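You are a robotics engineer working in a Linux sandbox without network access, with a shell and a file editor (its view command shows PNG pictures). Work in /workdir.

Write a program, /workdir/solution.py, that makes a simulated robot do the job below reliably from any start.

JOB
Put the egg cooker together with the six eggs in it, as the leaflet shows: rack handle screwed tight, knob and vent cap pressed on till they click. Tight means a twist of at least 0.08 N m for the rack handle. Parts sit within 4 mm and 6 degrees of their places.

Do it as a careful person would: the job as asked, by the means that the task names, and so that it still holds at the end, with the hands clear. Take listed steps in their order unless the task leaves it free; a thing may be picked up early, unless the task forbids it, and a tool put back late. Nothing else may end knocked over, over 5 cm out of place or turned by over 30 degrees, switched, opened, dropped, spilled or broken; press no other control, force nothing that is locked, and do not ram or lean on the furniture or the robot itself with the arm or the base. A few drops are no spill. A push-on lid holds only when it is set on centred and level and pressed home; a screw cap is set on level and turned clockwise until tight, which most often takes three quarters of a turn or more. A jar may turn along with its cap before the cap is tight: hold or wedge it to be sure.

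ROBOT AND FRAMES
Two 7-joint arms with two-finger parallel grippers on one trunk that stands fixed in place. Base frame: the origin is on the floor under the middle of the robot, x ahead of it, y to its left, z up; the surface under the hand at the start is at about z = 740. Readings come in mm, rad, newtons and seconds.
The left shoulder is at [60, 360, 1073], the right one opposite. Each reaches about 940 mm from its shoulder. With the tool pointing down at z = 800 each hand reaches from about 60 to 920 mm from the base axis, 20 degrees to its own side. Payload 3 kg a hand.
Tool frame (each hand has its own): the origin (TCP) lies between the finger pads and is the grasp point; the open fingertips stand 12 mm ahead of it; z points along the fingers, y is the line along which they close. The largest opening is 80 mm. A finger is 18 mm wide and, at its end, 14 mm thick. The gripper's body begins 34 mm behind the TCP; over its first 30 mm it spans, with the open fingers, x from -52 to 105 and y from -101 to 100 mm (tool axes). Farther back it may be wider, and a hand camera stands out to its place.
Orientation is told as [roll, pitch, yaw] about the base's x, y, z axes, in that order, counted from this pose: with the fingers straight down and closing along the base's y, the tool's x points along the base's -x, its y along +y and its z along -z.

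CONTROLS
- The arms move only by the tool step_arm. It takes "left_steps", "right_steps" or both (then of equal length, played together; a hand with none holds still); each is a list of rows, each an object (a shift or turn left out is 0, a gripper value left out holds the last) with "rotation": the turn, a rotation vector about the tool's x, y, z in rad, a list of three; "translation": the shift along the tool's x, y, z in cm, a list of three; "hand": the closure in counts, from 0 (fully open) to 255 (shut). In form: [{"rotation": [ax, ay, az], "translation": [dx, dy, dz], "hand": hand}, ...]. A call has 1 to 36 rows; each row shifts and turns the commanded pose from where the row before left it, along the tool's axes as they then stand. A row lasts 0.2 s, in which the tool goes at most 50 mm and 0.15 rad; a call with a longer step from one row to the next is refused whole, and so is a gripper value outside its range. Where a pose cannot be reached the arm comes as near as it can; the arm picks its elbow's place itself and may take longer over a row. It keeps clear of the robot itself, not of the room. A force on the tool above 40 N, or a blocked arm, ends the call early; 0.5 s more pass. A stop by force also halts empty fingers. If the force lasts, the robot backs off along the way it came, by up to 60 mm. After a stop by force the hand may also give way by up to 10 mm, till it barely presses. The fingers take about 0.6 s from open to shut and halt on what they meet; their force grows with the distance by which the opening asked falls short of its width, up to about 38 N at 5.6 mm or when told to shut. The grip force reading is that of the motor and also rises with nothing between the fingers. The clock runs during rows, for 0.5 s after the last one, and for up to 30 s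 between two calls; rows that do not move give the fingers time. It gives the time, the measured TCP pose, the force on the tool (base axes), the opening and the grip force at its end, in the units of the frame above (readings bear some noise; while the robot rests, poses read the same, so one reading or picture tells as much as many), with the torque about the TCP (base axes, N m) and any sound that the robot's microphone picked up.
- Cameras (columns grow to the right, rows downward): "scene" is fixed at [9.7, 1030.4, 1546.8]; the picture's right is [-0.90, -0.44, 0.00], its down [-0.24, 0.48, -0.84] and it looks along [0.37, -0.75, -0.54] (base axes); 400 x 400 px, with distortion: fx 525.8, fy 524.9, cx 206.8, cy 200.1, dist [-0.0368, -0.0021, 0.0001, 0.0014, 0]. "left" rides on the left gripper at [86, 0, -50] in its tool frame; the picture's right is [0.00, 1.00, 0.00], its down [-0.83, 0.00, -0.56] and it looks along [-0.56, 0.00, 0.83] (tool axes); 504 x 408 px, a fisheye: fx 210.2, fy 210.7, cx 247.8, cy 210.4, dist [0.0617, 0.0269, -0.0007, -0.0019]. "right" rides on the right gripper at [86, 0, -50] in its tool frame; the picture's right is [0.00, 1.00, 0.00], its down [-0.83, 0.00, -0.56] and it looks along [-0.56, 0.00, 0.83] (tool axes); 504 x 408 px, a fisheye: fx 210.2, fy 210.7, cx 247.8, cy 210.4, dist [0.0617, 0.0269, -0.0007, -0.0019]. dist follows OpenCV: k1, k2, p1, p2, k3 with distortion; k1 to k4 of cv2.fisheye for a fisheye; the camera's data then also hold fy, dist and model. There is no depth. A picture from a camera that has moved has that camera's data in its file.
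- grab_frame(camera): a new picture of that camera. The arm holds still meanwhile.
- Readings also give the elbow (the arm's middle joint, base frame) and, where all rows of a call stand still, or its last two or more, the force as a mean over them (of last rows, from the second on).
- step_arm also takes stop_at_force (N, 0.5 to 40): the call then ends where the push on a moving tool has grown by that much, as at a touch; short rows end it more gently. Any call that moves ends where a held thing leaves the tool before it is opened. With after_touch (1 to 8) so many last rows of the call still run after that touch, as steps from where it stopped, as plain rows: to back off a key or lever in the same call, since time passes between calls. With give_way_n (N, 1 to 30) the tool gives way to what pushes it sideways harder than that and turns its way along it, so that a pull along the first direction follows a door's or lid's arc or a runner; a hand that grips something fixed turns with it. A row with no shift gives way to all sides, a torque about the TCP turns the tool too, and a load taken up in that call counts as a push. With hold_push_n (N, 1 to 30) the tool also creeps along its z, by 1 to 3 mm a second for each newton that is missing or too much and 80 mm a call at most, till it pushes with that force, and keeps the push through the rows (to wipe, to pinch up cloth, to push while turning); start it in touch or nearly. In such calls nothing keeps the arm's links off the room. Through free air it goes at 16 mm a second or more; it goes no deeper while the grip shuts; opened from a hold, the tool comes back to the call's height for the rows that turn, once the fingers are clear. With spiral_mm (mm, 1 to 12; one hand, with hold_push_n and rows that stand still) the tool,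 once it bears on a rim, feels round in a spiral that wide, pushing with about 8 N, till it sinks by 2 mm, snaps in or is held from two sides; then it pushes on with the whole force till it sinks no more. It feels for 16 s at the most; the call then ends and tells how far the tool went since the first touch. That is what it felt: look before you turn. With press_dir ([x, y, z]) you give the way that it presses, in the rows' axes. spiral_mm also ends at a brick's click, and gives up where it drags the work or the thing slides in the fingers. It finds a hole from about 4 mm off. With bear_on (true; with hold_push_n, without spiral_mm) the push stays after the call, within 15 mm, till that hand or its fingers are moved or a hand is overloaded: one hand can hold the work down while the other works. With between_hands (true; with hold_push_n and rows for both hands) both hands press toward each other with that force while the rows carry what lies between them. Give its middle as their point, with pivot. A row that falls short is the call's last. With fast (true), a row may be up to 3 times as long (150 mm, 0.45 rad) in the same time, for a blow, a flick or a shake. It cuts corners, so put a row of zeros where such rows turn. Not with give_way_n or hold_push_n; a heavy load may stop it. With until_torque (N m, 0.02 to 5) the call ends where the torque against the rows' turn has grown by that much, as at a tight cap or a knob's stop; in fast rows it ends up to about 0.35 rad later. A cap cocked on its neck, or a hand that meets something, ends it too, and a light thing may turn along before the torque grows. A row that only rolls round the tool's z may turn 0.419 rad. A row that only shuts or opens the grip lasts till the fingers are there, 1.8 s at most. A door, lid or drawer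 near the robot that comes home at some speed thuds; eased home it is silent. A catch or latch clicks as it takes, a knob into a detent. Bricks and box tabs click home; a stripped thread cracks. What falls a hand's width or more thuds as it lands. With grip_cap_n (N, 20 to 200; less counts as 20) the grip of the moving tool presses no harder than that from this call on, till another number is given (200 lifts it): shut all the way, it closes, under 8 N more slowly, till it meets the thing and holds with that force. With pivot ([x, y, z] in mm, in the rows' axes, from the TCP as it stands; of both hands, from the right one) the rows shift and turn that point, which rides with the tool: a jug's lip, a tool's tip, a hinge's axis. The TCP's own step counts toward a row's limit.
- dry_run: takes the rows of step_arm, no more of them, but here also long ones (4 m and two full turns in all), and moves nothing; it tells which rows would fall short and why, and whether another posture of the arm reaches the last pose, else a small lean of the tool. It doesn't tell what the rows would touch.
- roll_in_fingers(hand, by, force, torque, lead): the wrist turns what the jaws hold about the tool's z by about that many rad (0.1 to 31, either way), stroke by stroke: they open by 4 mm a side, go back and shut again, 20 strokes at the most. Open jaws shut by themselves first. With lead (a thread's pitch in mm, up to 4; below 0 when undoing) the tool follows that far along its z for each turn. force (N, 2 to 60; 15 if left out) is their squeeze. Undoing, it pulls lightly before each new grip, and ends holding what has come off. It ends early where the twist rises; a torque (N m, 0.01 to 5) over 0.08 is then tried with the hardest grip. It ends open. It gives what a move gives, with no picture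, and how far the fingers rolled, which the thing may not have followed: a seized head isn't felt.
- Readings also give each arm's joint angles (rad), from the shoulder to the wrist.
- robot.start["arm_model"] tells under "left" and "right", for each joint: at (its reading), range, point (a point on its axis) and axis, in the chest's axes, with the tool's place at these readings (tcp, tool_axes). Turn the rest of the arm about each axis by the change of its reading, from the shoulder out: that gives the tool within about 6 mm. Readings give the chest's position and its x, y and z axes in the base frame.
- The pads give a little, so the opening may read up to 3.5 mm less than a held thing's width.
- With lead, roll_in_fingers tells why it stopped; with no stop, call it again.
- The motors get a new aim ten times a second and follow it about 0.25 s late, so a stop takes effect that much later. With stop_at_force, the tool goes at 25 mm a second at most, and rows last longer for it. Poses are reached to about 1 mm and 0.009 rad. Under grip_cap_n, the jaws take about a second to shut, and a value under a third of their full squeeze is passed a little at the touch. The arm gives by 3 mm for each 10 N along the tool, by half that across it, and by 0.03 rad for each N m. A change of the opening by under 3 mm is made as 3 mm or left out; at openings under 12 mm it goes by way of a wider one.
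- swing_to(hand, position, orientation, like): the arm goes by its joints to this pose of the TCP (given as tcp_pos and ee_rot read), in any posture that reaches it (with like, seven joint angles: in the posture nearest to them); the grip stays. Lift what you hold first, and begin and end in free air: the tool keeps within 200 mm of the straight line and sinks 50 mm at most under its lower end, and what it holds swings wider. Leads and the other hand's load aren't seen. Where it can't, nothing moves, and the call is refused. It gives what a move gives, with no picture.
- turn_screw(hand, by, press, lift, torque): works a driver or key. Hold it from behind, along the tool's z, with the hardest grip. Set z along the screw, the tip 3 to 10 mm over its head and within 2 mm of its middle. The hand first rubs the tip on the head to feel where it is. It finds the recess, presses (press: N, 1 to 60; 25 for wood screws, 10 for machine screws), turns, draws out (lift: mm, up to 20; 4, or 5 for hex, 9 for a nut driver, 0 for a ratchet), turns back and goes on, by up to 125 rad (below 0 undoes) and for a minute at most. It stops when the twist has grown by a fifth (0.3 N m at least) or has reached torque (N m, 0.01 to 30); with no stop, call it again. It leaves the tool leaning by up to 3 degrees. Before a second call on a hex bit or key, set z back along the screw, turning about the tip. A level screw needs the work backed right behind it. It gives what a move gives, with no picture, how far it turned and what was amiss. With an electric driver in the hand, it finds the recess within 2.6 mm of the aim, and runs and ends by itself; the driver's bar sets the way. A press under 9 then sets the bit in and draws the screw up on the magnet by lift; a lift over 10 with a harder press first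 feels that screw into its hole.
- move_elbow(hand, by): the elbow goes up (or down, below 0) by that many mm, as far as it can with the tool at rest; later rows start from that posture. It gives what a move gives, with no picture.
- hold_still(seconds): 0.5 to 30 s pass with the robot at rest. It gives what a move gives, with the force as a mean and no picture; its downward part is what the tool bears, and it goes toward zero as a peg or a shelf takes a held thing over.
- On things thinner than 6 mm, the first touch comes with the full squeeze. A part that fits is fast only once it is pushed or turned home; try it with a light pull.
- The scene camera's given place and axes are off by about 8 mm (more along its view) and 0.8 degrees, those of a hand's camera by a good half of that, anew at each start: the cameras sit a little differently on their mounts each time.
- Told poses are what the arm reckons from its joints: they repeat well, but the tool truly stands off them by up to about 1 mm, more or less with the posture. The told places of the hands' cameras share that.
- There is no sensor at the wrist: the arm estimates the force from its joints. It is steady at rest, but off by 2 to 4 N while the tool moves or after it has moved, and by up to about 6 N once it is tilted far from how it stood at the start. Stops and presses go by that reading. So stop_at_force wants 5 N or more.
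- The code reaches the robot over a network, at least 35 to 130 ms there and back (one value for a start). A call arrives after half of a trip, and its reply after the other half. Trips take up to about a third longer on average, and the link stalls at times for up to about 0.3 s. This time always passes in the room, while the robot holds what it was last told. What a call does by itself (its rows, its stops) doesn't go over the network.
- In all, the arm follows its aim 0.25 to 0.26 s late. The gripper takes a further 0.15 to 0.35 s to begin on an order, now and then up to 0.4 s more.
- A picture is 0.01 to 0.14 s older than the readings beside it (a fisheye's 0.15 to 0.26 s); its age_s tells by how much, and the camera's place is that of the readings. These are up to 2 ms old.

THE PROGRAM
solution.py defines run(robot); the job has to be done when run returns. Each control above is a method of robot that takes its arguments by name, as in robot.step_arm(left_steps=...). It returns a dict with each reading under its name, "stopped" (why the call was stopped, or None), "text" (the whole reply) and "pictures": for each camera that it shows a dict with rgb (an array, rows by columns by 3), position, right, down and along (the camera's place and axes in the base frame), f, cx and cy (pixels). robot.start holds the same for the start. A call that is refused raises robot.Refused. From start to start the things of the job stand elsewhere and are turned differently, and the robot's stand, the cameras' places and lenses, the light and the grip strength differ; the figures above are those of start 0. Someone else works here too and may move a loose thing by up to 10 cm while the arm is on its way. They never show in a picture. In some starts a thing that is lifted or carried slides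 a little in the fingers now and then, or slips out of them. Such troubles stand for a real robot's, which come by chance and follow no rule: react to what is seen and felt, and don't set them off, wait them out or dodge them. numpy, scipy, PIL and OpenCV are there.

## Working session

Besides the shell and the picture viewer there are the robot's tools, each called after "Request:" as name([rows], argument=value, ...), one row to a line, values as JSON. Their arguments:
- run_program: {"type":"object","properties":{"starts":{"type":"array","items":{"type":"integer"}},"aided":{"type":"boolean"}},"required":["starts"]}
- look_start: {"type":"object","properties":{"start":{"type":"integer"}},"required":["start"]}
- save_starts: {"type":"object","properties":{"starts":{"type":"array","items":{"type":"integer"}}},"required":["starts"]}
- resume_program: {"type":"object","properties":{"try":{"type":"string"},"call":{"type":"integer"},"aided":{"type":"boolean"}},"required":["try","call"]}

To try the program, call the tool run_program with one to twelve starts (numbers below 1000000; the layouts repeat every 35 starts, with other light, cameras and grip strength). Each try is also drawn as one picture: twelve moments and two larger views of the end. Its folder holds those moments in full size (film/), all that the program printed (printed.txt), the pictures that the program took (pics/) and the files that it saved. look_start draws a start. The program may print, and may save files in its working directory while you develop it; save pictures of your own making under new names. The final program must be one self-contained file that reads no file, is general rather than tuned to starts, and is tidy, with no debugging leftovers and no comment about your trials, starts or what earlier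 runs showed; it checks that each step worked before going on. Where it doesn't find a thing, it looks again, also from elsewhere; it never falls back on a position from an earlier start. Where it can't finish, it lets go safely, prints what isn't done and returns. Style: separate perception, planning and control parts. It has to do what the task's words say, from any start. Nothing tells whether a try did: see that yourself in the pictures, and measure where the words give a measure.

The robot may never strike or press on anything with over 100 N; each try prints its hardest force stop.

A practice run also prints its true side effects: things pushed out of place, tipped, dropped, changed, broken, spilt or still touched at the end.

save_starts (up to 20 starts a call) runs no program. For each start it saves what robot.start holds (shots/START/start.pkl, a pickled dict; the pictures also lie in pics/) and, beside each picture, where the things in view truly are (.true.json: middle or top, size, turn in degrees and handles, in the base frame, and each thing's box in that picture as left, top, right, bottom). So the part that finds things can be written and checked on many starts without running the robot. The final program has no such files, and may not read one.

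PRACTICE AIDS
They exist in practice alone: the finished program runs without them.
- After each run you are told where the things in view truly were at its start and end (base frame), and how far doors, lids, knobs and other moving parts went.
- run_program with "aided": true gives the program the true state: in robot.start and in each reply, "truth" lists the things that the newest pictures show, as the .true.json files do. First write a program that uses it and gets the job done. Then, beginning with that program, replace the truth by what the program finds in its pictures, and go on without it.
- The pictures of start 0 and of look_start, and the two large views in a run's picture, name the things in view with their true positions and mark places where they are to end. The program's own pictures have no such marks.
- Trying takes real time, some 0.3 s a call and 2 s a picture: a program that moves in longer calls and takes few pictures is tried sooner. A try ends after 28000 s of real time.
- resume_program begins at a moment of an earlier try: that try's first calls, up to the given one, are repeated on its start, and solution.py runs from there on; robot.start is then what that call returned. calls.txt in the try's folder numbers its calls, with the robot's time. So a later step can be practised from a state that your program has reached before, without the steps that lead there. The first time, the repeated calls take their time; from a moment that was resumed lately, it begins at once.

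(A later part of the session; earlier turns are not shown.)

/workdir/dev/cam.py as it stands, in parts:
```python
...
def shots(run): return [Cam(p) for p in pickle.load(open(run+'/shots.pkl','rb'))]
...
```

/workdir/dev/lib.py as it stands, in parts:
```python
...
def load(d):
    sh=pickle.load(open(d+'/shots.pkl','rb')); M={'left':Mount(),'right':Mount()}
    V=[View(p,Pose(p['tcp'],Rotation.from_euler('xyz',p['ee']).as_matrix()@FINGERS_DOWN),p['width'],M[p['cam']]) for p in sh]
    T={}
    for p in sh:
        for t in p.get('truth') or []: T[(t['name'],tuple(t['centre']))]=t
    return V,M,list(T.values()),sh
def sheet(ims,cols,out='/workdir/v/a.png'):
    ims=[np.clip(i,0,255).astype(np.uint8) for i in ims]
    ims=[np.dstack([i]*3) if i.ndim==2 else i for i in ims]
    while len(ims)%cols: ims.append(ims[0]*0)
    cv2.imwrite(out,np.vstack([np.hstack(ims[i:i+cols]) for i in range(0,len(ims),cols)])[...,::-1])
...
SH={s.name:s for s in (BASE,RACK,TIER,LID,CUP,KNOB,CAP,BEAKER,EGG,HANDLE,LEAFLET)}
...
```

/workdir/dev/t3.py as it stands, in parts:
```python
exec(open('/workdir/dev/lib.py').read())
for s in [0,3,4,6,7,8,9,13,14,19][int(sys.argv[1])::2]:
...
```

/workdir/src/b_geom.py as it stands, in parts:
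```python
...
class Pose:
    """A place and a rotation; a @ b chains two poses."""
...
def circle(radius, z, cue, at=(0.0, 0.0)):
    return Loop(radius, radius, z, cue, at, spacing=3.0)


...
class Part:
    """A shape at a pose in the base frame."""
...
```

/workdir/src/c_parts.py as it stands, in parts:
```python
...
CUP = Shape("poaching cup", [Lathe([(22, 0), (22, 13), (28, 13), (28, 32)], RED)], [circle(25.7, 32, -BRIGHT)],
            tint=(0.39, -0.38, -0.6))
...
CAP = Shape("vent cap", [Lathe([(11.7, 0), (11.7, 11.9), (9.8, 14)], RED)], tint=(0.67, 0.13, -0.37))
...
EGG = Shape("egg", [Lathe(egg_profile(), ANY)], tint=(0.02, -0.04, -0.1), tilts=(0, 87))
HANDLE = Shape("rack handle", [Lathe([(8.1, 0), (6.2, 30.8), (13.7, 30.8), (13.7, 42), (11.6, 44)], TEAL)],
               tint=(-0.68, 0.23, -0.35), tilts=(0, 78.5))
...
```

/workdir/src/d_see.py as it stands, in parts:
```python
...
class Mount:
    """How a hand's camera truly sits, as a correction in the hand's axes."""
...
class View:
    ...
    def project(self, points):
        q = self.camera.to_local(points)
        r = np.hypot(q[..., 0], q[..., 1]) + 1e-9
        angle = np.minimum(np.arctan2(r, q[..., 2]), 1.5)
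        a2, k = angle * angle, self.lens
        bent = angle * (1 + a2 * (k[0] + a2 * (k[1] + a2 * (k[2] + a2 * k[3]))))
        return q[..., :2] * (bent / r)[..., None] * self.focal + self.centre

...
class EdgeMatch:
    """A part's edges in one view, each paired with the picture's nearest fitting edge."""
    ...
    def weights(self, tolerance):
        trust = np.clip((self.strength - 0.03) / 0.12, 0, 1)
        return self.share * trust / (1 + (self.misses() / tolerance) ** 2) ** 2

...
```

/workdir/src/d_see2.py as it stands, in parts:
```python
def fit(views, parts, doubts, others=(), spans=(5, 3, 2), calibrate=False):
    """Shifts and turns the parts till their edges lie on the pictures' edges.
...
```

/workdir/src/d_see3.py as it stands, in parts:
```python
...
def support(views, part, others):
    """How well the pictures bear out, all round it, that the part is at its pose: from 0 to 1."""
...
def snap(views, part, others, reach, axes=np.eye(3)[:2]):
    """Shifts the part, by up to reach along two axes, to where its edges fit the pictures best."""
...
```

Request:
run_program(starts=[1,2,5,10,11,12], aided=true)

```text
start 1: the program ran to its end; ended at 385 s after 164 calls; force stops 0; side effects: none; picture: runs/012_start1/film.png
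truly, at the start (base frame, mm): egg cooker base middle [397.0, 91.0, 768.0], turned -90.0 degrees; egg rack middle [357.0, 372.0, 765.0], turned -30.0 degrees; fresh egg middle [318.0, -119.0, 772.0], turned -90.0 degrees; fresh egg middle [390.0, -119.0, 772.0], turned -90.0 degrees; fresh egg middle [359.0, -309.0, 768.0], turned -91.0 degrees; fresh egg middle [390.0, -181.0, 772.0], turned -90.0 degrees; fresh egg middle [247.0, -286.0, 768.0], turned 109.0 degrees; fresh egg middle [390.0, -243.0, 772.0], turned -90.0 degrees; upper tier middle [597.0, 366.0, 799.0], turned 67.0 degrees; poaching cup middle [565.0, 182.0, 756.0], turned -99.0 degrees; poaching cup middle [592.0, 96.0, 756.0], turned -95.0 degrees; poaching cup middle [646.0, -79.0, 756.0], turned -179.0 degrees; poaching cup middle [600.0, 8.0, 756.0], turned 152.0 degrees; cooker lid middle [585.0, -231.0, 778.0], turned -3.0 degrees; water beaker middle [450.0, -87.0, 773.0], turned -85.0 degrees; rack handle middle [307.0, -52.0, 762.0], turned -104.0 degrees
truly, at the end (base frame, mm): egg cooker base middle [396.0, 91.0, 768.0], turned -90.0 degrees; egg rack middle [428.0, 91.0, 805.0], turned -91.0 degrees; fresh egg middle [393.0, 92.0, 812.0], turned 150.0 degrees; fresh egg middle [462.0, 30.0, 813.0], turned -134.0 degrees; fresh egg middle [362.0, -281.0, 760.0], turned -84.0 degrees; fresh egg middle [462.0, 90.0, 813.0], turned -43.0 degrees; fresh egg middle [464.0, 150.0, 813.0], turned 139.0 degrees; fresh egg middle [391.0, 31.0, 813.0], turned -94.0 degrees; upper tier middle [597.0, 366.0, 799.0], turned 67.0 degrees; poaching cup middle [565.0, 182.0, 756.0], turned -99.0 degrees; poaching cup middle [592.0, 96.0, 756.0], turned -95.0 degrees; poaching cup middle [646.0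, -79.0, 756.0], turned -179.0 degrees; poaching cup middle [600.0, 8.0, 756.0], turned 152.0 degrees; cooker lid middle [585.0, -231.0, 778.0], turned -3.0 degrees; water beaker middle [314.0, 50.0, 787.0], turned -115.0 degrees; rack handle middle [428.0, 91.0, 843.0], turned -105.0 degrees
e 1420, in run
    Job(robot).run()
    ~~~~~~~~~~~~~~^^
  File "solution.py", line 1408, in run
    self.take(part, pick)
    ~~~~~~~~~^^^^^^^^^^^^
  File "solution.py", line 1340, in take
    raise Trouble(f"the fingers missed the {part.shape.name}")
<run_path>.Trouble: the fingers missed the egg

start 2: the program ran to its end; ended at 392 s after 167 calls; force stops 0; side effects: none; picture: runs/012_start2/film.png
truly, at the start (base frame, mm): egg cooker base middle [497.0, 61.0, 768.0], turned -86.0 degrees; egg rack middle [469.0, 297.0, 765.0], turned -90.0 degrees; fresh egg middle [425.0, -176.0, 772.0], turned -87.0 degrees; fresh egg middle [497.0, -172.0, 772.0], turned -87.0 degrees; fresh egg middle [428.0, -237.0, 772.0], turned -87.0 degrees; fresh egg middle [500.0, -234.0, 772.0], turned -87.0 degrees; fresh egg middle [431.0, -299.0, 772.0], turned -87.0 degrees; fresh egg middle [776.0, -180.0, 768.0], turned -151.0 degrees; upper tier middle [635.0, 293.0, 799.0], turned -92.0 degrees; poaching cup middle [770.0, 286.0, 756.0], turned -110.0 degrees; poaching cup middle [684.0, 77.0, 756.0], turned -175.0 degrees; poaching cup middle [677.0, -15.0, 756.0], turned -92.0 degrees; poaching cup middle [786.0, -40.0, 756.0], turned -5.0 degrees; cooker lid middle [637.0, -222.0, 778.0], turned -88.0 degrees; water beaker middle [510.0, -95.0, 773.0], turned -80.0 degrees; rack handle middle [393.0, -98.0, 752.0], turned 116.0 degrees
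truly, at the end (base frame, mm): egg cooker base middle [497.0, 61.0, 768.0], turned -86.0 degrees; egg rack middle [528.0, 63.0, 805.0], turned -85.0 degrees; fresh egg middle [494.0, 60.0, 813.0], turned 49.0 degrees; fresh egg middle [563.0, 66.0, 812.0], turned -115.0 degrees; fresh egg middle [498.0, 1.0, 813.0], turned 7.0 degrees; fresh egg middle [558.0, 126.0, 812.0], turned 4.0 degrees; fresh egg middle [568.0, 6.0, 813.0], turned -48.0 degrees; fresh egg middle [776.0, -180.0, 768.0], turned -151.0 degrees; upper tier middle [635.0, 293.0, 799.0], turned -92.0 degrees; poaching cup middle [770.0, 286.0, 756.0], turned -110.0 degrees; poaching cup middle [684.0, 77.0, 756.0], turned -175.0 degrees; poaching cup middle [677.0, -15.0, 756.0], turned -92.0 degrees; poaching cup middle [786.0, -40.0, 756.0], turned -5.0 degrees; cooker lid middle [637.0, -222.0, 778.0], turned -88.0 degrees; water beaker middle [418.0, 15.0, 787.0], turned -64.0 degrees; rack handle middle [528.0, 63.0, 843.0], turned 117.0 degrees
call last):
  File "solution.py", line 1465, in run
    try: _run(_SPY)
         ~~~~^^^^^^
  File "solution.py", line 1420, in run
    Job(robot).run()
    ~~~~~~~~~~~~~~^^
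  File "solution.py", line 1401, in run
    part = next(p for p in self.scene.of(seat.shape) if p not in taken)
StopIteration

start 5: the program ran to its end; ended at 439 s after 190 calls; force stops 0; side effects: none; picture: runs/012_start5/film.png
truly, at the start (base frame, mm): egg cooker base middle [547.0, -59.0, 768.0], turned -90.0 degrees; egg rack middle [489.0, 195.0, 765.0], turned -88.0 degrees; fresh egg middle [483.0, -296.0, 772.0], turned -93.0 degrees; fresh egg middle [555.0, -299.0, 772.0], turned -93.0 degrees; fresh egg middle [480.0, -358.0, 772.0], turned -93.0 degrees; fresh egg middle [552.0, -361.0, 772.0], turned -93.0 degrees; fresh egg middle [477.0, -420.0, 772.0], turned -93.0 degrees; fresh egg middle [549.0, -423.0, 772.0], turned -93.0 degrees; upper tier middle [700.0, 164.0, 799.0], turned -4.0 degrees; poaching cup middle [775.0, 24.0, 756.0], turned -113.0 degrees; poaching cup middle [711.0, -109.0, 756.0], turned 46.0 degrees; poaching cup middle [820.0, -314.0, 756.0], turned 71.0 degrees; poaching cup middle [806.0, -139.0, 756.0], turned -88.0 degrees; cooker lid middle [687.0, -322.0, 778.0], turned -88.0 degrees; water beaker middle [570.0, -222.0, 773.0], turned -93.0 degrees; rack handle middle [514.0, -218.0, 752.0], turned 83.0 degrees
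truly, at the end (base frame, mm): egg cooker base middle [546.0, -60.0, 768.0], turned -89.0 degrees; egg rack middle [578.0, -60.0, 805.0], turned -88.0 degrees; fresh egg middle [611.0, 2.0, 813.0], turned -165.0 degrees; fresh egg middle [616.0, -119.0, 813.0], turned -55.0 degrees; fresh egg middle [544.0, -121.0, 813.0], turned -25.0 degrees; fresh egg middle [541.0, 0.0, 813.0], turned -20.0 degrees; fresh egg middle [613.0, -59.0, 813.0], turned -62.0 degrees; fresh egg middle [543.0, -61.0, 813.0], turned 117.0 degrees; upper tier middle [577.0, -59.0, 847.0], turned -89.0 degrees; poaching cup middle [775.0, 24.0, 756.0], turned -113.0 degrees; poaching cup middle [711.0, -109.0, 756.0], turned 46.0 degrees; poaching cup middle [820.0, -314.0, 756.0], turned 71.0 degrees; poaching cup middle [806.0, -139.0, 756.0], turned -88.0 degrees; cooker lid middle [687.0, -322.0, 778.0], turned -88.0 degrees; water beaker middle [465.0, -102.0, 787.0], turned -98.0 degrees; rack handle middle [578.0, -60.0, 843.0], turned 127.0 degrees
r,name)(**k)
           ~~~~~~~~~~~~~~~~~~^^^^^
           ~~~~~~~~~~~~^^
Refused: row 1 steps farther than a row can; nothing moved

start 10: the program ran to its end; ended at 147 s after 68 calls; force stops 0; side effects: none; picture: runs/012_start10/film.png
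truly, at the start (base frame, mm): egg cooker base middle [497.0, -59.0, 768.0], turned -90.0 degrees; egg rack middle [471.0, 229.0, 765.0], turned -115.0 degrees; fresh egg middle [403.0, -285.0, 772.0], turned -83.0 degrees; fresh egg middle [654.0, -63.0, 768.0], turned -63.0 degrees; fresh egg middle [411.0, -347.0, 772.0], turned -83.0 degrees; fresh egg middle [760.0, -295.0, 768.0], turned 8.0 degrees; fresh egg middle [418.0, -408.0, 772.0], turned -83.0 degrees; fresh egg middle [490.0, -399.0, 772.0], turned -83.0 degrees; upper tier middle [713.0, 209.0, 799.0], turned 161.0 degrees; poaching cup middle [663.0, 45.0, 756.0], turned -116.0 degrees; poaching cup middle [753.0, 44.0, 756.0], turned 85.0 degrees; poaching cup middle [660.0, -156.0, 756.0], turned -92.0 degrees; poaching cup middle [781.0, -127.0, 756.0], turned 31.0 degrees; cooker lid middle [638.0, -335.0, 778.0], turned -89.0 degrees; water beaker middle [521.0, -209.0, 773.0], turned -82.0 degrees; rack handle middle [431.0, -206.0, 762.0], turned -96.0 degrees
truly, at the end (base frame, mm): egg cooker base middle [497.0, -61.0, 768.0], turned -89.0 degrees; egg rack middle [531.0, -60.0, 805.0], turned -89.0 degrees; fresh egg middle [403.0, -285.0, 772.0], turned -83.0 degrees; fresh egg middle [654.0, -63.0, 768.0], turned -63.0 degrees; fresh egg middle [411.0, -347.0, 772.0], turned -83.0 degrees; fresh egg middle [760.0, -295.0, 768.0], turned 8.0 degrees; fresh egg middle [418.0, -408.0, 772.0], turned -83.0 degrees; fresh egg middle [490.0, -399.0, 772.0], turned -83.0 degrees; upper tier middle [713.0, 209.0, 799.0], turned 161.0 degrees; poaching cup middle [663.0, 45.0, 756.0], turned -116.0 degrees; poaching cup middle [753.0, 44.0, 756.0], turned 85.0 degrees; poaching cup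 middle [660.0, -156.0, 756.0], turned -92.0 degrees; poaching cup middle [781.0, -127.0, 756.0], turned 31.0 degrees; cooker lid middle [638.0, -335.0, 778.0], turned -89.0 degrees; water beaker middle [417.0, -102.0, 787.0], turned -111.0 degrees; rack handle middle [398.0, -171.0, 762.0], turned -93.0 degrees
in run
    Job(robot).run()
    ~~~~~~~~~~~~~~^^
  File "solution.py", line 1408, in run
    self.take(part, pick)
    ~~~~~~~~~^^^^^^^^^^^^
  File "solution.py", line 1340, in take
    raise Trouble(f"the fingers missed the {part.shape.name}")
<run_path>.Trouble: the fingers missed the rack handle

start 11: the program ran to its end; ended at 71 s after 28 calls; force stops 0; side effects: none; picture: runs/012_start11/film.png
truly, at the start (base frame, mm): egg cooker base middle [548.0, 40.0, 768.0], turned -90.0 degrees; egg rack middle [509.0, 314.0, 765.0], turned -11.0 degrees; fresh egg middle [399.0, -146.0, 768.0], turned -13.0 degrees; fresh egg middle [544.0, -179.0, 772.0], turned -86.0 degrees; fresh egg middle [477.0, -246.0, 772.0], turned -86.0 degrees; fresh egg middle [549.0, -241.0, 772.0], turned -86.0 degrees; fresh egg middle [416.0, -304.0, 768.0], turned -173.0 degrees; fresh egg middle [553.0, -302.0, 772.0], turned -86.0 degrees; upper tier middle [753.0, 292.0, 799.0], turned -101.0 degrees; poaching cup middle [727.0, 113.0, 756.0], turned -92.0 degrees; poaching cup middle [836.0, -210.0, 756.0], turned -157.0 degrees; poaching cup middle [817.0, 48.0, 756.0], turned -81.0 degrees; poaching cup middle [836.0, -90.0, 756.0], turned -89.0 degrees; cooker lid middle [687.0, -222.0, 778.0], turned -88.0 degrees; water beaker middle [698.0, 35.0, 773.0], turned 178.0 degrees; rack handle middle [495.0, -105.0, 762.0], turned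 -94.0 degrees
truly, at the end (base frame, mm): egg cooker base middle [548.0, 40.0, 768.0], turned -90.0 degrees; egg rack middle [509.0, 314.0, 765.0], turned -11.0 degrees; fresh egg middle [399.0, -146.0, 768.0], turned -13.0 degrees; fresh egg middle [544.0, -179.0, 772.0], turned -86.0 degrees; fresh egg middle [477.0, -246.0, 772.0], turned -86.0 degrees; fresh egg middle [549.0, -241.0, 772.0], turned -86.0 degrees; fresh egg middle [416.0, -304.0, 768.0], turned -173.0 degrees; fresh egg middle [553.0, -302.0, 772.0], turned -86.0 degrees; upper tier middle [753.0, 292.0, 799.0], turned -101.0 degrees; poaching cup middle [836.0, -210.0, 756.0], turned -157.0 degrees; poaching cup middle [817.0, 48.0, 756.0], turned -81.0 degrees; poaching cup middle [836.0, -90.0, 756.0], turned -89.0 degrees; cooker lid middle [687.0, -222.0, 778.0], turned -88.0 degrees; water beaker middle [698.0, 35.0, 773.0], turned 178.0 degrees; rack handle middle [495.0, -105.0, 762.0], turned -94.0 degrees; steam vent cap middle [509.0, 201.0, 747.0], turned -90.0 degrees
 in run
    Job(robot).run()
    ~~~~~~~~~~~~~~^^
  File "solution.py", line 1408, in run
    self.take(part, pick)
    ~~~~~~~~~^^^^^^^^^^^^
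  File "solution.py", line 1340, in take
    raise Trouble(f"the fingers missed the {part.shape.name}")
<run_path>.Trouble: the fingers missed the timer knob

start 12: the program ran to its end; ended at 604 s after 279 calls; force stops 0; side effects: none; picture: runs/012_start12/film.png
truly, at the start (base frame, mm): egg cooker base middle [498.0, 40.0, 768.0], turned -90.0 degrees; egg rack middle [482.0, 299.0, 765.0], turned -93.0 degrees; fresh egg middle [413.0, -166.0, 772.0], turned -84.0 degrees; fresh egg middle [666.0, -71.0, 768.0], turned 26.0 degrees; fresh egg middle [420.0, -228.0, 772.0], turned -84.0 degrees; fresh egg middle [491.0, -221.0, 772.0], turned -84.0 degrees; fresh egg middle [426.0, -290.0, 772.0], turned -84.0 degrees; fresh egg middle [497.0, -282.0, 772.0], turned -84.0 degrees; upper tier middle [657.0, 280.0, 799.0], turned -92.0 degrees; poaching cup middle [667.0, 130.0, 756.0], turned -90.0 degrees; poaching cup middle [768.0, -102.0, 756.0], turned 180.0 degrees; poaching cup middle [673.0, 14.0, 756.0], turned 165.0 degrees; poaching cup middle [786.0, -5.0, 756.0], turned 27.0 degrees; cooker lid middle [672.0, -244.0, 778.0], turned -9.0 degrees; water beaker middle [589.0, -99.0, 773.0], turned -177.0 degrees; rack handle middle [407.0, -95.0, 762.0], turned -90.0 degrees
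truly, at the end (base frame, mm): egg cooker base middle [495.0, 41.0, 768.0], turned -90.0 degrees; egg rack middle [526.0, 41.0, 805.0], turned -90.0 degrees; fresh egg middle [491.0, 41.0, 813.0], turned 155.0 degrees; fresh egg middle [561.0, -19.0, 813.0], turned -56.0 degrees; fresh egg middle [559.0, 41.0, 813.0], turned -57.0 degrees; fresh egg middle [491.0, -19.0, 813.0], turned 7.0 degrees; fresh egg middle [491.0, 101.0, 813.0], turned -49.0 degrees; upper tier middle [528.0, 42.0, 847.0], turned -90.0 degrees; poaching cup middle [495.0, -7.0, 878.0], turned -110.0 degrees; poaching cup middle [561.0, -8.0, 878.0], turned 178.0 degrees; poaching cup middle [496.0, 93.0, 878.0], turned 160.0 degrees; poaching cup middle [560.0, 93.0, 878.0], turned 23.0 degrees; cooker lid middle [528.0, 43.0, 914.0], turned 90.0 degrees; water beaker middle [414.0, 2.0, 787.0], turned -158.0 degrees; steam vent cap middle [528.0, 43.0, 954.0], turned 148.0 degrees; timer knob middle [416.0, 79.0, 779.0], turned -125.0 degrees
```

```bash
cd /workdir; grep '^> ' runs/012_start12/log.txt | cut -c1-200 | sed -n '36,200p' | grep -v '^> find'
```

```text
>   locate rack handle 0.16 [0.8 0.5 0.5] [ 0.4  0.1 -0. ]
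>   locate rack 0.6 [ 0.3 -0.2 -0.1] [-0.  0. -0.]
>   touch [-0.2 -0.4  3. ]
>   pressed [-0.8 -2.5  3.1]
>   locate rack handle 0.14 [-0.1  0.9  0.2] [-0.9 -0.9  0. ]
> SEATED rack handle [0.6 1.9 3.4] 1.8 q3 0.346
>   locate rack handle 0.16 [-1.3 -0.3  0.3] [-0.4  2.  -0.1]
>   roll the twist at the wrist rose to the torque asked for
>   locate rack handle 0.17 [-0.9 -0.9  0.1] [-0.3  0.6  0. ]
> plan egg left 12.7 [(4.5, array([ 414., -168.,  776.]), array([8., 6., 0.]), -53), (6.0, array([492.,  42., 819.]), array([  2., -10.,   0.]), -170)]
>   locate egg 0.04 [-0.7  3.7  4. ] [ 0.  0. -0.]
>   locate egg 0.12 [-0.9 -0.1  0.6] [-0.1  0.3 -0. ]
>   locate rack 0.64 [-1.  -0.6  0.2] [ 0.   0.  -0.1]
>   touch [ 0.9 -0.3  3.2]
>   locate egg 0.0 [-2.3 -1.4 -1.9] [-2.2  3.9 -0. ]
> SEATED egg [1.2 1.5 1.4] 4.1 q3 0.517
> plan egg left 13.1 [(4.5, array([ 420., -230.,  776.]), array([8., 6., 0.]), -55), (6.0, array([563.,  41., 820.]), array([3., 9., 0.]), -20)]
>   locate egg 0.04 [-0.9  4.4  3.7] [ 0.  0. -0.]
>   locate egg 0.11 [0.5 0.4 1.2] [ 0.1 -0.1  0.1]
>   locate rack 0.38 [-0.8  0.9 -0.1] [-0.  -0.   0.1]
>   touch [ 0.2 -0.4  6.6]
>   locate egg 0.06 [-0.4  0.2 -0.7] [ 0.7 -1.   0. ]
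> SEATED egg [0.3 0.2 5.9] 1.1 q3 0.173
> plan egg right 15.9 [(6.0, array([ 498., -284.,  776.]), array([0., 0., 0.]), 44), (12.0, array([491., 103., 819.]), array([-0., -0.,  0.]), 80)]
>   locate egg 0.42 [-2.4  0.2  4.1] [0. 0. 0.]
>   locate egg 0.05 [-0.5  2.5  0.4] [ 1.1 -0.   0. ]
>   locate rack 0.34 [-1.4 -1.8  1.2] [-0.  -0.  -0.1]
>   touch [ 0.2 -0.3  0.9]
>   locate egg 0.12 [ 0.7  1.3 -1.8] [ 0.9 -0.9  0. ]
> SEATED egg [-0.8 -0.9 -0.8] 1.0 q3 0.33
> plan egg right 14.9 [(6.0, array([ 491., -222.,  776.]), array([0., 0., 0.]), 16), (6.0, array([560., 100., 821.]), array([-0., -0.,  0.]), 90)]
>   locate egg 0.03 [-2.6  1.   3.1] [0.  0.  0.2]
>   locate egg 0.05 [-0.9  2.3  0.6] [1.3 0.2 0. ]
>   locate rack 0.37 [ 0.1 -0.1 -0.2] [0. 0. 0.]
>   touch [ 0.2 -0.   0.1]
>   locate egg 0.09 [ 0.6  0.6 -0.4] [ 1.3 -1.8 -0. ]
> SEATED egg [-0.8 -0.7 -0.3] 2.3 q3 0.314
> plan egg right 17.6 [(9.0, array([ 426., -291.,  777.]), array([0., 0., 0.]), 6), (12.0, array([489., -19., 821.]), array([-0., -0.,  0.]), 100)]
>   locate egg 0.0 [-0.4  1.6  1.7] [ 0.  0. -0.]
>   locate egg 0.0 [-1.4 -0.2  0.1] [-0.1  0.3 -0. ]
>   locate rack 0.26 [-0.  -0.6  0.3] [-0.  -0.   0.1]
>   touch [ 0.3  0.6 -0.8]
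>   locate egg 0.2 [-0.1 -0.2  0.4] [ 0.6  0.2 -0. ]
> SEATED egg [-0.  -0.4 -0.4] 0.6 q3 0.374
> plan egg right 17.3 [(12.0, array([667., -70., 772.]), array([-5.,  9.,  0.]), 30), (12.0, array([560., -21., 821.]), array([8., 6., 0.]), -50)]
>   locate egg 0.38 [-1.1  0.8  2.2] [ 0.  0. -0.]
>   locate egg 0.37 [ 1.2 -0.6 -0.2] [-0.2 -0.4  0.1]
>   locate rack 0.25 [-0.6  0.6  1.5] [-0.  -0.   1.5]
>   touch [ 0.9 -1.1 -3. ]
>   locate egg 0.6 [0.5 0.1 0.3] [ 0.1 -0.8 -0. ]
> SEATED egg [-1.2  1.  -2.7] 0.5 q3 -0.002
> plan upper tier left 19.7 [(18.0, array([657., 281., 846.]), array([0., 0., 0.]), -2), (18.0, array([527.,  43., 893.]), array([0., 0., 0.]), 0)]
>   locate upper tier 0.42 [-0.2  1.   0. ] [ 0.  0. -0.]
>   locate upper tier 0.51 [-0.1  1.5  1.5] [-0.1 -0.2  0. ]
>   locate base 0.74 [-0.  -1.2 -0.6] [0.  0.  0.1]
>   touch [ 0.1 -0.   2.8]
>   locate upper tier 0.63 [ 0.5  0.  -0.6] [ 0.1  0.  -0. ]
> SEATED upper tier [ 0.6 -0.1  2.2] 0.1 q3 0.169
> plan poaching cup right 14.7 [(18.0, array([ 769., -103.,  777.]), array([0., 0., 0.]), 16), (6.0, array([561.,  -8., 901.]), array([0., 0., 0.]), 10)]
>   locate poaching cup 0.3 [-0.9  1.9  0. ] [ 0.   0.  -5.3]
>   locate poaching cup 0.13 [-1.1  0.   2.6] [-0.4 -0.7 -0. ]
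>   locate upper tier 0.66 [-0.2 -1.5  1.1] [ 0.  -0.  -0.1]
>   touch [ 0.4  0.1 -0.7]
>   locate poaching cup 0.18 [ 0.3 -0.2 -0.1] [-0.8 -1.   0. ]
> SEATED poaching cup [ 0.6  0.2 -0.8] 1.0 q3 -0.15
> plan poaching cup right 13.5 [(18.0, array([786.,  -6., 777.]), array([ 5., -9.,  0.]), 28), (6.0, array([560.,  90., 902.]), array([ 5., -9.,  0.]), 30)]
>   locate poaching cup 0.32 [-1.3  0.6  0. ] [0.  0.  4.9]
>   locate poaching cup 0.22 [1.3 0.8 1.2] [ 0.  -2.   0.9]
>   locate upper tier 0.38 [-0.8  0.1  0.3] [-0.   0.   0.1]
>   touch [ 0.2  0.9 -2.3]
>   locate poaching cup 0.34 [-1.  -0.2  1.1] [ 0.2 -0.1 -0. ]
> SEATED poaching cup [-0.8  0.6 -1.2] 0.2 q3 -0.056
> plan poaching cup left 14.6 [(12.0, array([667., 131., 777.]), array([0., 0., 0.]), -129), (6.0, array([494.,  -9., 903.]), array([0., 0., 0.]), -140)]
>   locate poaching cup 0.45 [-0.8 -0.8  0. ] [0.  0.  7.8]
>   locate poaching cup 0.25 [-0.6  0.4  0.9] [-0.4  0.6 -0. ]
>   locate upper tier 0.78 [ 1.4  0.4 -1.2] [ 0. -0. -0.]
>   touch [-0.1 -0.5 -1.5]
>   locate poaching cup 0.5 [0.2 0.1 0.4] [-0.3  0.4  0. ]
> SEATED poaching cup [ 0.1 -0.4 -1.1] 0.5 q3 0.145
> plan poaching cup left 15.1 [(12.0, array([674.,  14., 777.]), array([0., 0., 0.]), -167), (6.0, array([496.,  91., 901.]), array([0., 0., 0.]), -170)]
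>   locate poaching cup 0.31 [-1.6  0.6  0. ] [0. 0. 1.]
>   locate poaching cup 0.43 [-0.1  0.5  1. ] [ 0.   0.6 -0. ]
>   locate upper tier 0.55 [-0.2 -0.1 -0.3] [ 0.  -0.  -0.1]
>   touch [ 0.2  0.3 -1. ]
>   locate poaching cup 0.21 [-0.3 -0.2  0. ] [-0.   0.6  0. ]
> SEATED poaching cup [-0.  -0.1 -0.9] 0.6 q3 0.218
> plan lid right 18.6 [(18.0, array([ 673., -245.,  803.]), array([0., 0., 0.]), -9), (18.0, array([528.,  41., 940.]), array([0., 0., 0.]), 90)]
>   locate lid 0.41 [0.2 1.3 0. ] [ 0.   0.  -0.9]
>   locate lid 0.42 [-1.2 -1.1  1.8] [0.1 0.2 0.9]
>   locate upper tier 0.0 [0. 0. 0.] [0. 0. 0.]
>   touch [ 0.4 -0.2  0.7]
>   locate lid 0.65 [ 0.2  0.1 -0.2] [-0.3 -0.4  0.1]
> SEATED lid [0.6 0.1 0.5] 0.4 q3 0.133
> plan vent cap right 16.3 [(12.0, array([358.,  89., 758.]), array([0., 0., 0.]), -1), (6.0, array([528.,  41., 965.]), array([-0., -0.,  0.]), 0)]
>   locate vent cap 0.07 [ 1.2 -0.6  0. ] [0.  0.  7.3]
>   locate vent cap 0.04 [0.1 0.5 0.9] [-0.1 -0.4 -0. ]
>   locate lid 0.49 [ 1.5  0.  -0.6] [ 0.  -0.  -0.1]
>   touch [0.  0.9 6.4]
>   pressed snap [-0.4  1.  -2.5]
>   locate vent cap 0.15 [-1.5  1.   3.1] [-0.2 -0.6 -0. ]
> SEATED vent cap [ 1.8 -2.2  0.6] 1.0 q3 0.035
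```

```bash
cd /workdir; for s in 1 10 11; do echo == $s; grep -v '^ \|^Trace' runs/012_start$s/log.txt | tail -11 | cut -c1-230; done; echo == 5;  grep -v '^ \|^Trace' runs/012_start5/log.txt | tail -6 | cut -c1-230; grep 'find' runs/012_start2/log.txt | tail -4
```

```text
== 1
>   locate egg 0.0 [ 0.9 -0.2  0.4] [-1.4 -1.9 -0. ]
> SEATED egg [ 1.1 -0.7 -0.1] 2.3 q3 0.401
> plan egg left 13.6 [(6.0, array([ 358., -309.,  771.]), array([-20.,  -0.,   0.]), -90), (9.0, array([394., 153., 820.]), array([-19.,  -6.,   0.]), -71)]
#160 step l 21  t378.5 [357.7, -309.3, 825.4] [0.1, -20.0, -89.8] F [0.6, -0.9, -0.2] w 52.9 g 0.1  
#161 shot 41 left 
>   locate egg 0.0 [0.4 0.1 0.2] [0. 0. 0.]
#162 step l 2  t379.6 [358.3, -309.3, 811.6] [0.1, -20.0, -90.4] F [0.3, -1.5, 0.8] w 52.9 g 0.2  
#163 step l 10 {'stop_at_force': 8} t382.2 [358.3, -309.7, 771.6] [0.1, -20.0, -89.9] F [-1.4, -1.1, -0.8] w 52.9 g 0.0  
#164 step l 1 {'grip_cap_n': 20} t384.6 [358.4, -309.9, 771.4] [0.1, -19.9, -89.9] F [-1.7, -1.0, -0.7] w 0.0 g 9.3  
<run_path>.Trouble: the fingers missed the egg

== 10
>   locate rack 0.54 [ 0.4  0.6 -0. ] [-0.2 -0.1  0. ]
> SEATED rack [ 0.8  1.  -0.6] 0.1 q3 0.63
> plan rack handle right 20.4 [(18.0, array([ 431., -207.,  777.]), array([0., 0., 0.]), 70), (18.0, array([530., -59., 868.]), array([-0., -0.,  0.]), 71)]
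#64 step r 11  t142.4 [430.4, -206.3, 825.4] [-0.2, 0.1, 70.2] F [-0.1, 0.0, 1.0] w 38.7 g 0.1  
#65 shot 19 right 
>   locate rack handle 0.0 [-5.8  0.   0. ] [0. 0. 0.]
#66 step r 2  t143.7 [424.8, -206.2, 816.8] [0.2, -0.1, 69.8] F [1.2, -1.6, 0.0] w 38.7 g 0.0  
#67 step r 9 {'stop_at_force': 8} t146.1 [425.3, -206.3, 776.4] [0.2, -0.1, 69.8] F [-1.4, -0.8, 1.5] w 38.7 g 0.0  
#68 step r 1 {'grip_cap_n': 200} t147.3 [425.2, -206.3, 776.5] [-0.3, -0.2, 69.8] F [-1.2, 0.5, 0.8] w 0.0 g 22.6  
<run_path>.Trouble: the fingers missed the rack handle

== 11
> find egg 0.77 [ 400. -146.  768.] 0.0
> find egg 0.67 [ 416. -305.  768.] 0.0
> plan timer knob right 17.7 [(12.0, array([710., -67., 758.]), array([0., 0., 0.]), -30), (12.0, array([470.,  78., 787.]), array([0., 0., 0.]), -20)]
#24 step r 12  t66.3 [710.2, -67.1, 825.6] [0.1, -0.2, -29.9] F [1.3, 1.5, 0.0] w 38.8 g 0.1  
#25 shot 10 right 
>   locate timer knob 0.66 [-1.4  1.3  0. ] [ 0.  0. -6.]
#26 step r 3  t67.6 [708.9, -66.8, 798.2] [-0.3, 0.1, -36.7] F [2.6, 0.8, -0.5] w 38.8 g 0.1  
#27 step r 10 {'stop_at_force': 8} t70.2 [709.2, -65.3, 758.1] [0.2, -0.1, -36.1] F [2.2, 0.3, -0.4] w 38.8 g 0.1  
#28 step r 1 {'grip_cap_n': 200} t71.4 [709.2, -65.3, 758.1] [0.2, -0.1, -36.1] F [2.2, 0.4, -0.4] w 0.0 g 17.5  
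<run_path>.Trouble: the fingers missed the timer knob

== 5
>   locate upper tier 0.73 [ 0.7 -0.5 -0.7] [0.  0.3 0.1]
> SEATED upper tier [ 2.1 -0.3  0.1] 0.1 q3 0.354
> plan poaching cup right 14.6 [(18.0, array([ 821., -316.,  777.]), array([0., 0., 0.]), 7), (6.0, array([ 613., -108.,  901.]), array([-0., -0.,  0.]), 11)]
#190 step_arm EXC row 1 steps farther than a row can; nothing moved
Refused: row 1 steps farther than a row can; nothing moved

> find egg 0.73 [ 429. -239.  771.] 0.0
> find egg 0.72 [ 501. -236.  772.] 0.0
> find egg 0.36 [ 778. -180.  765.] 0.0
> find egg 0.37 [ 776. -181.  770.] 0.0
```

View /workdir/runs/012_start12/film.png

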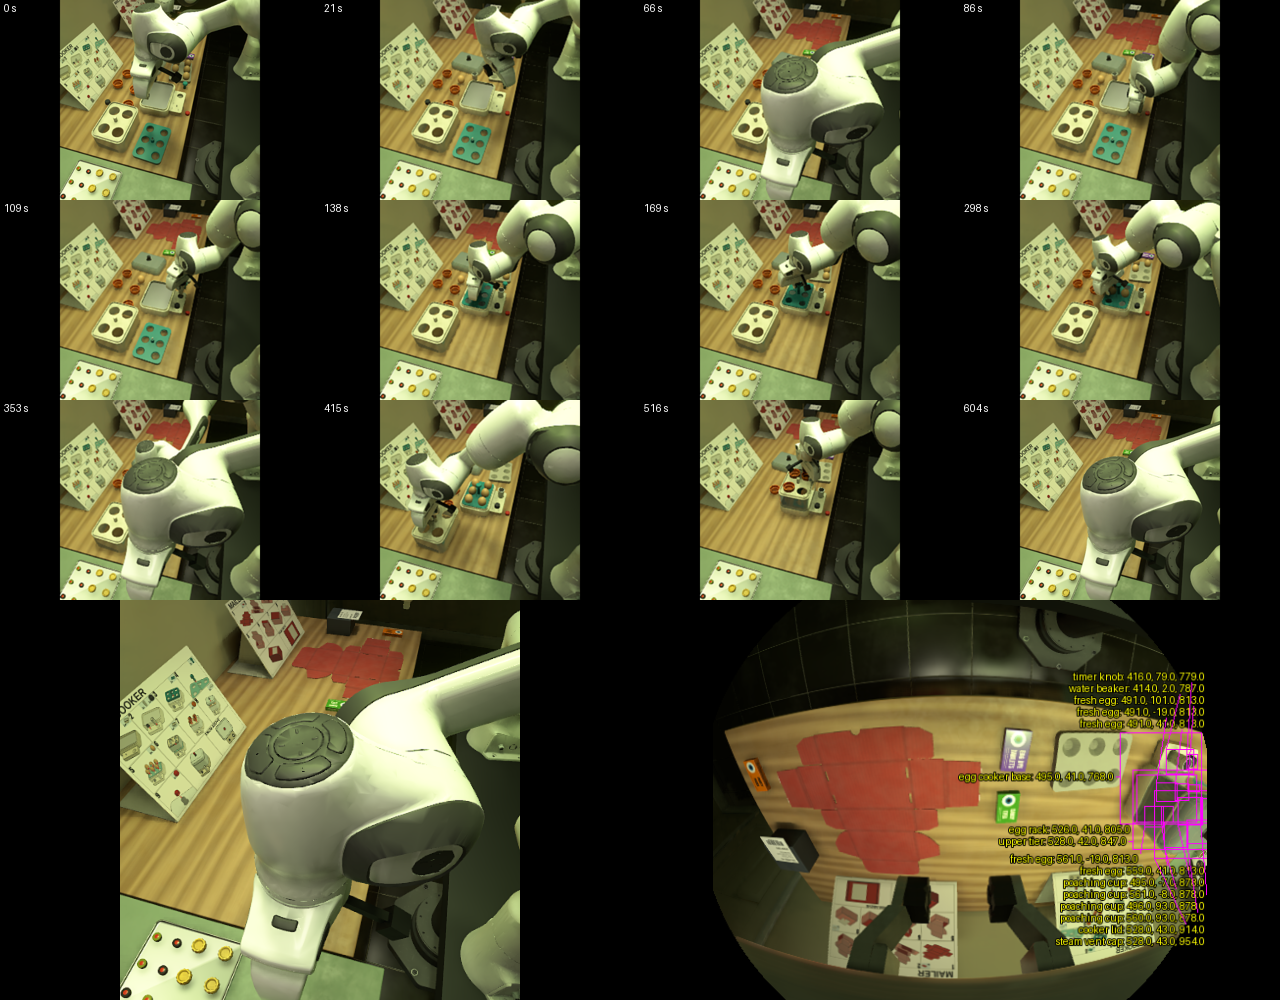

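```bash
cd /workdir; python3 - <<'E'
import pickle,numpy as np,cv2,glob
def sh(r): return pickle.load(open(f'runs/{r}/shots.pkl','rb'))
a=sh('012_start11'); b=sh('012_start1'); c=sh('012_start10')
for n,S,name in ((1,b,'fresh egg'),(10,c,'rack handle')):
    last=None
    for i,p in enumerate(S):
        for t in p['truth'] or []:
            if t['name']==name and (n==10 or abs(t['centre'][0]-360)<12 and t['centre'][1]<-270):
                k=(tuple(t['centre']),t['tilt'])
                if k!=last: print(n,i,'call',p['call'],p['t'],p['tcp'],k)
                last=k
print(sorted(glob.glob('runs/012_start11/film/*')))
f=[cv2.imread(x)[...,::-1] for x in sorted(glob.glob('runs/012_start11/film/*'))]
ims=[a[10]['rgb'],cv2.resize(f[-1],(504,408)),cv2.resize(f[-3],(504,408)),b[41]['rgb'],b[9]['rgb'],c[19]['rgb']]
cv2.imwrite('v/a.png',np.vstack([np.hstack(ims[:3]),np.hstack(ims[3:])])[...,::-1])
E
```

```text
1 0 call 3 4.5 [430.0, 340.2, 1009.4] ((359.0, -309.0, 768.0), 0)
10 0 call 3 4.5 [429.5, 340.1, 1009.3] ((431.0, -206.0, 762.0), 0)
10 19 call 65 142.4 [430.4, -206.3, 825.4] ((398.0, -171.0, 762.0), 0)
['runs/012_start11/film/00_0s.png', 'runs/012_start11/film/01_8s.png', 'runs/012_start11/film/02_15s.png', 'runs/012_start11/film/03_15s.png', 'runs/012_start11/film/04_21s.png', 'runs/012_start11/film/05_27s.png', 'runs/012_start11/film/06_32s.png', 'runs/012_start11/film/07_43s.png', 'runs/012_start11/film/08_66s.png', 'runs/012_start11/film/09_66s.png', 'runs/012_start11/film/10_71s.png', 'runs/012_start11/film/11_71s.png']
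```

View /workdir/v/a.png

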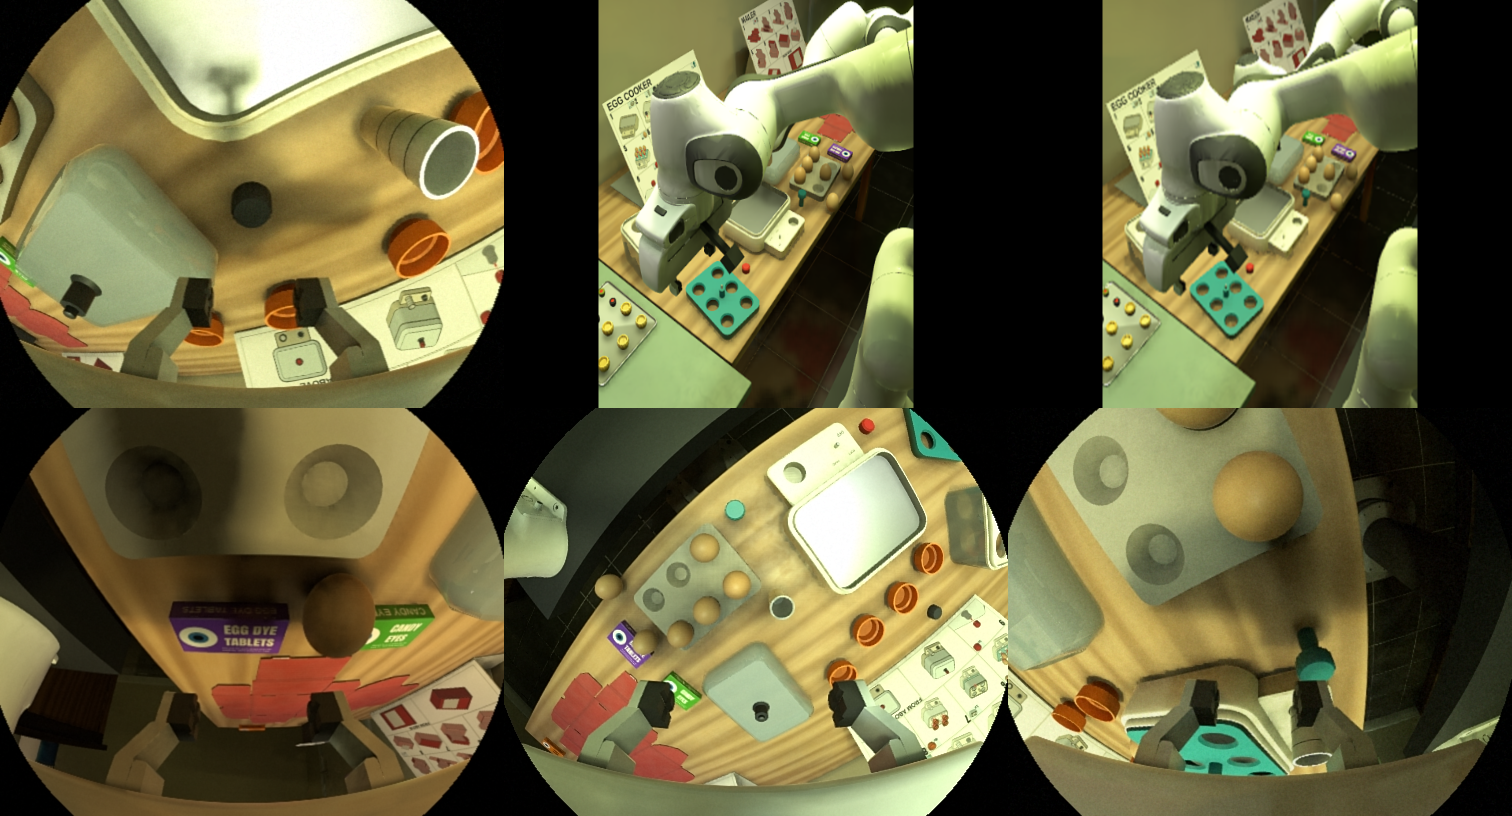

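```bash
cd /workdir; cat >> dev/lib.py <<'E'
def locs(d):
    """Recorded locate calls of a run: (views, part, others, record, shot)."""
    V,M,T,sh=load(d); out=[]
    for L in pickle.load(open(d+'/locs.pkl','rb')):
        vs=[]
        for i,e,t in L['views']:
            v=V[i]; v.mount=Mount(); v.mount.error=e; v.mount.table_tint=t; vs.append(v)
        P=[Part(SH[n],Pose(p,R)) for n,p,R in L['parts']]; p=P[L['i']]
        out.append((vs,p,[q for q in P if q is not p],L,sh[L['views'][-1][0]]))
    return out
def draw(v,parts,others=(),half=70,k=3,centre=None,gain=True):
    c=v.project(parts[0].middle if centre is None else centre); M=np.float32([[k,0,k*(half-c[0])],[0,k,k*(half-c[1])]])
    im=cv2.warpAffine(v.image,M,(2*half*k,2*half*k),flags=cv2.INTER_CUBIC)
    if gain: im=255*(im.clip(0)/max(np.percentile(im,97),40))**0.8
    im=np.ascontiguousarray(im.clip(0,255).astype(np.uint8))
    for p in parts:
        m=EdgeMatch(v,p,others,2)
        if m.count:
            for q,w,s in zip(m.pixels,m.weights(1.5),m.share): cv2.circle(im,tuple(np.round((q-c+half)*k).astype(int)),1,(0,255,0) if w>0.4*s else (255,0,0),-1)
    return im
E
cat > dev/t4.py <<'E'
exec(open('/workdir/dev/lib.py').read())
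import collections
S=collections.defaultdict(set)
for d in glob.glob('runs/012_*'):
    for t in load(d)[2]: 
        if t['tilt']<2: S[t['name']].add(tuple(np.round(t['size'],1)) )
for k in ('fresh egg','steam vent cap','timer knob','rack handle'): print(k,sorted(S[k])[:12])
ims=[]
for d in ['runs/012_start12','runs/012_start2']:
  for vs,p,o,L,shot in locs(d):
    if p.shape in (EGG,CAP,HANDLE,CUP) and len(ims)<24 and (p.shape is not CUP or len(ims)<23) and (p.shape is not EGG or len(ims)<16):
        if L['a'][1:]!=(0,): snap(vs,p,o,10)
        fit(vs,[p],[L['a'][0]],o,(4,3,2)); im=draw(vs[0],[p],o,65,2); cv2.putText(im,'%.2f'%support(vs,p,o),(3,14),0,.5,(255,255,0),1); ims.append(im)
sheet(ims,6)
E
OMP_NUM_THREADS=1 python3 dev/t4.py; grep -h 'grip_cap' runs/012_start*/log.txt | awk '{print $5,$6,$(NF-2),$NF}' | sort | uniq -c | sort -k4 -n | awk '{printf "%s/%s ", $4,$5}'
```

```text
fresh egg [(np.float64(43.0), np.float64(43.0), np.float64(56.0))]
steam vent cap [(np.float64(24.0), np.float64(24.0), np.float64(15.0))]
timer knob [(np.float64(30.0), np.float64(30.0), np.float64(18.0))]
rack handle [(np.float64(28.0), np.float64(28.0), np.float64(44.0))]
0.0/17.5 0.0/22.6 0.0/9.3 15.6/27.8 15.6/28.2 15.7/28.3 15.7/28.8 15.8/24.6 15.8/25.1 15.8/26.7 22.8/24.8 23.8/24.9 26.2/27.8 26.4/27.8 26.7/25.0 26.8/26.8 27.5/29.1 27.6/27.7 28.0/26.8 28.1/24.6 28.4/28.2 31.8/18.8 31.8/19.4 32.4/18.9 32.8/19.2 33.0/19.6 40.4/16.7 40.5/15.5 40.8/17.1 40.8/17.8 40.8/18.3 40.9/19.5 41.0/15.8 41.0/17.1 41.0/18.8 41.2/19.0 41.2/19.2 41.3/16.7 41.5/15.9 41.6/18.1 41.6/18.3 41.6/19.3 41.6/19.6 41.6/18.4 41.6/19.2 55.1/19.5 55.8/19.7 56.1/19.4 56.1/19.9 
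```

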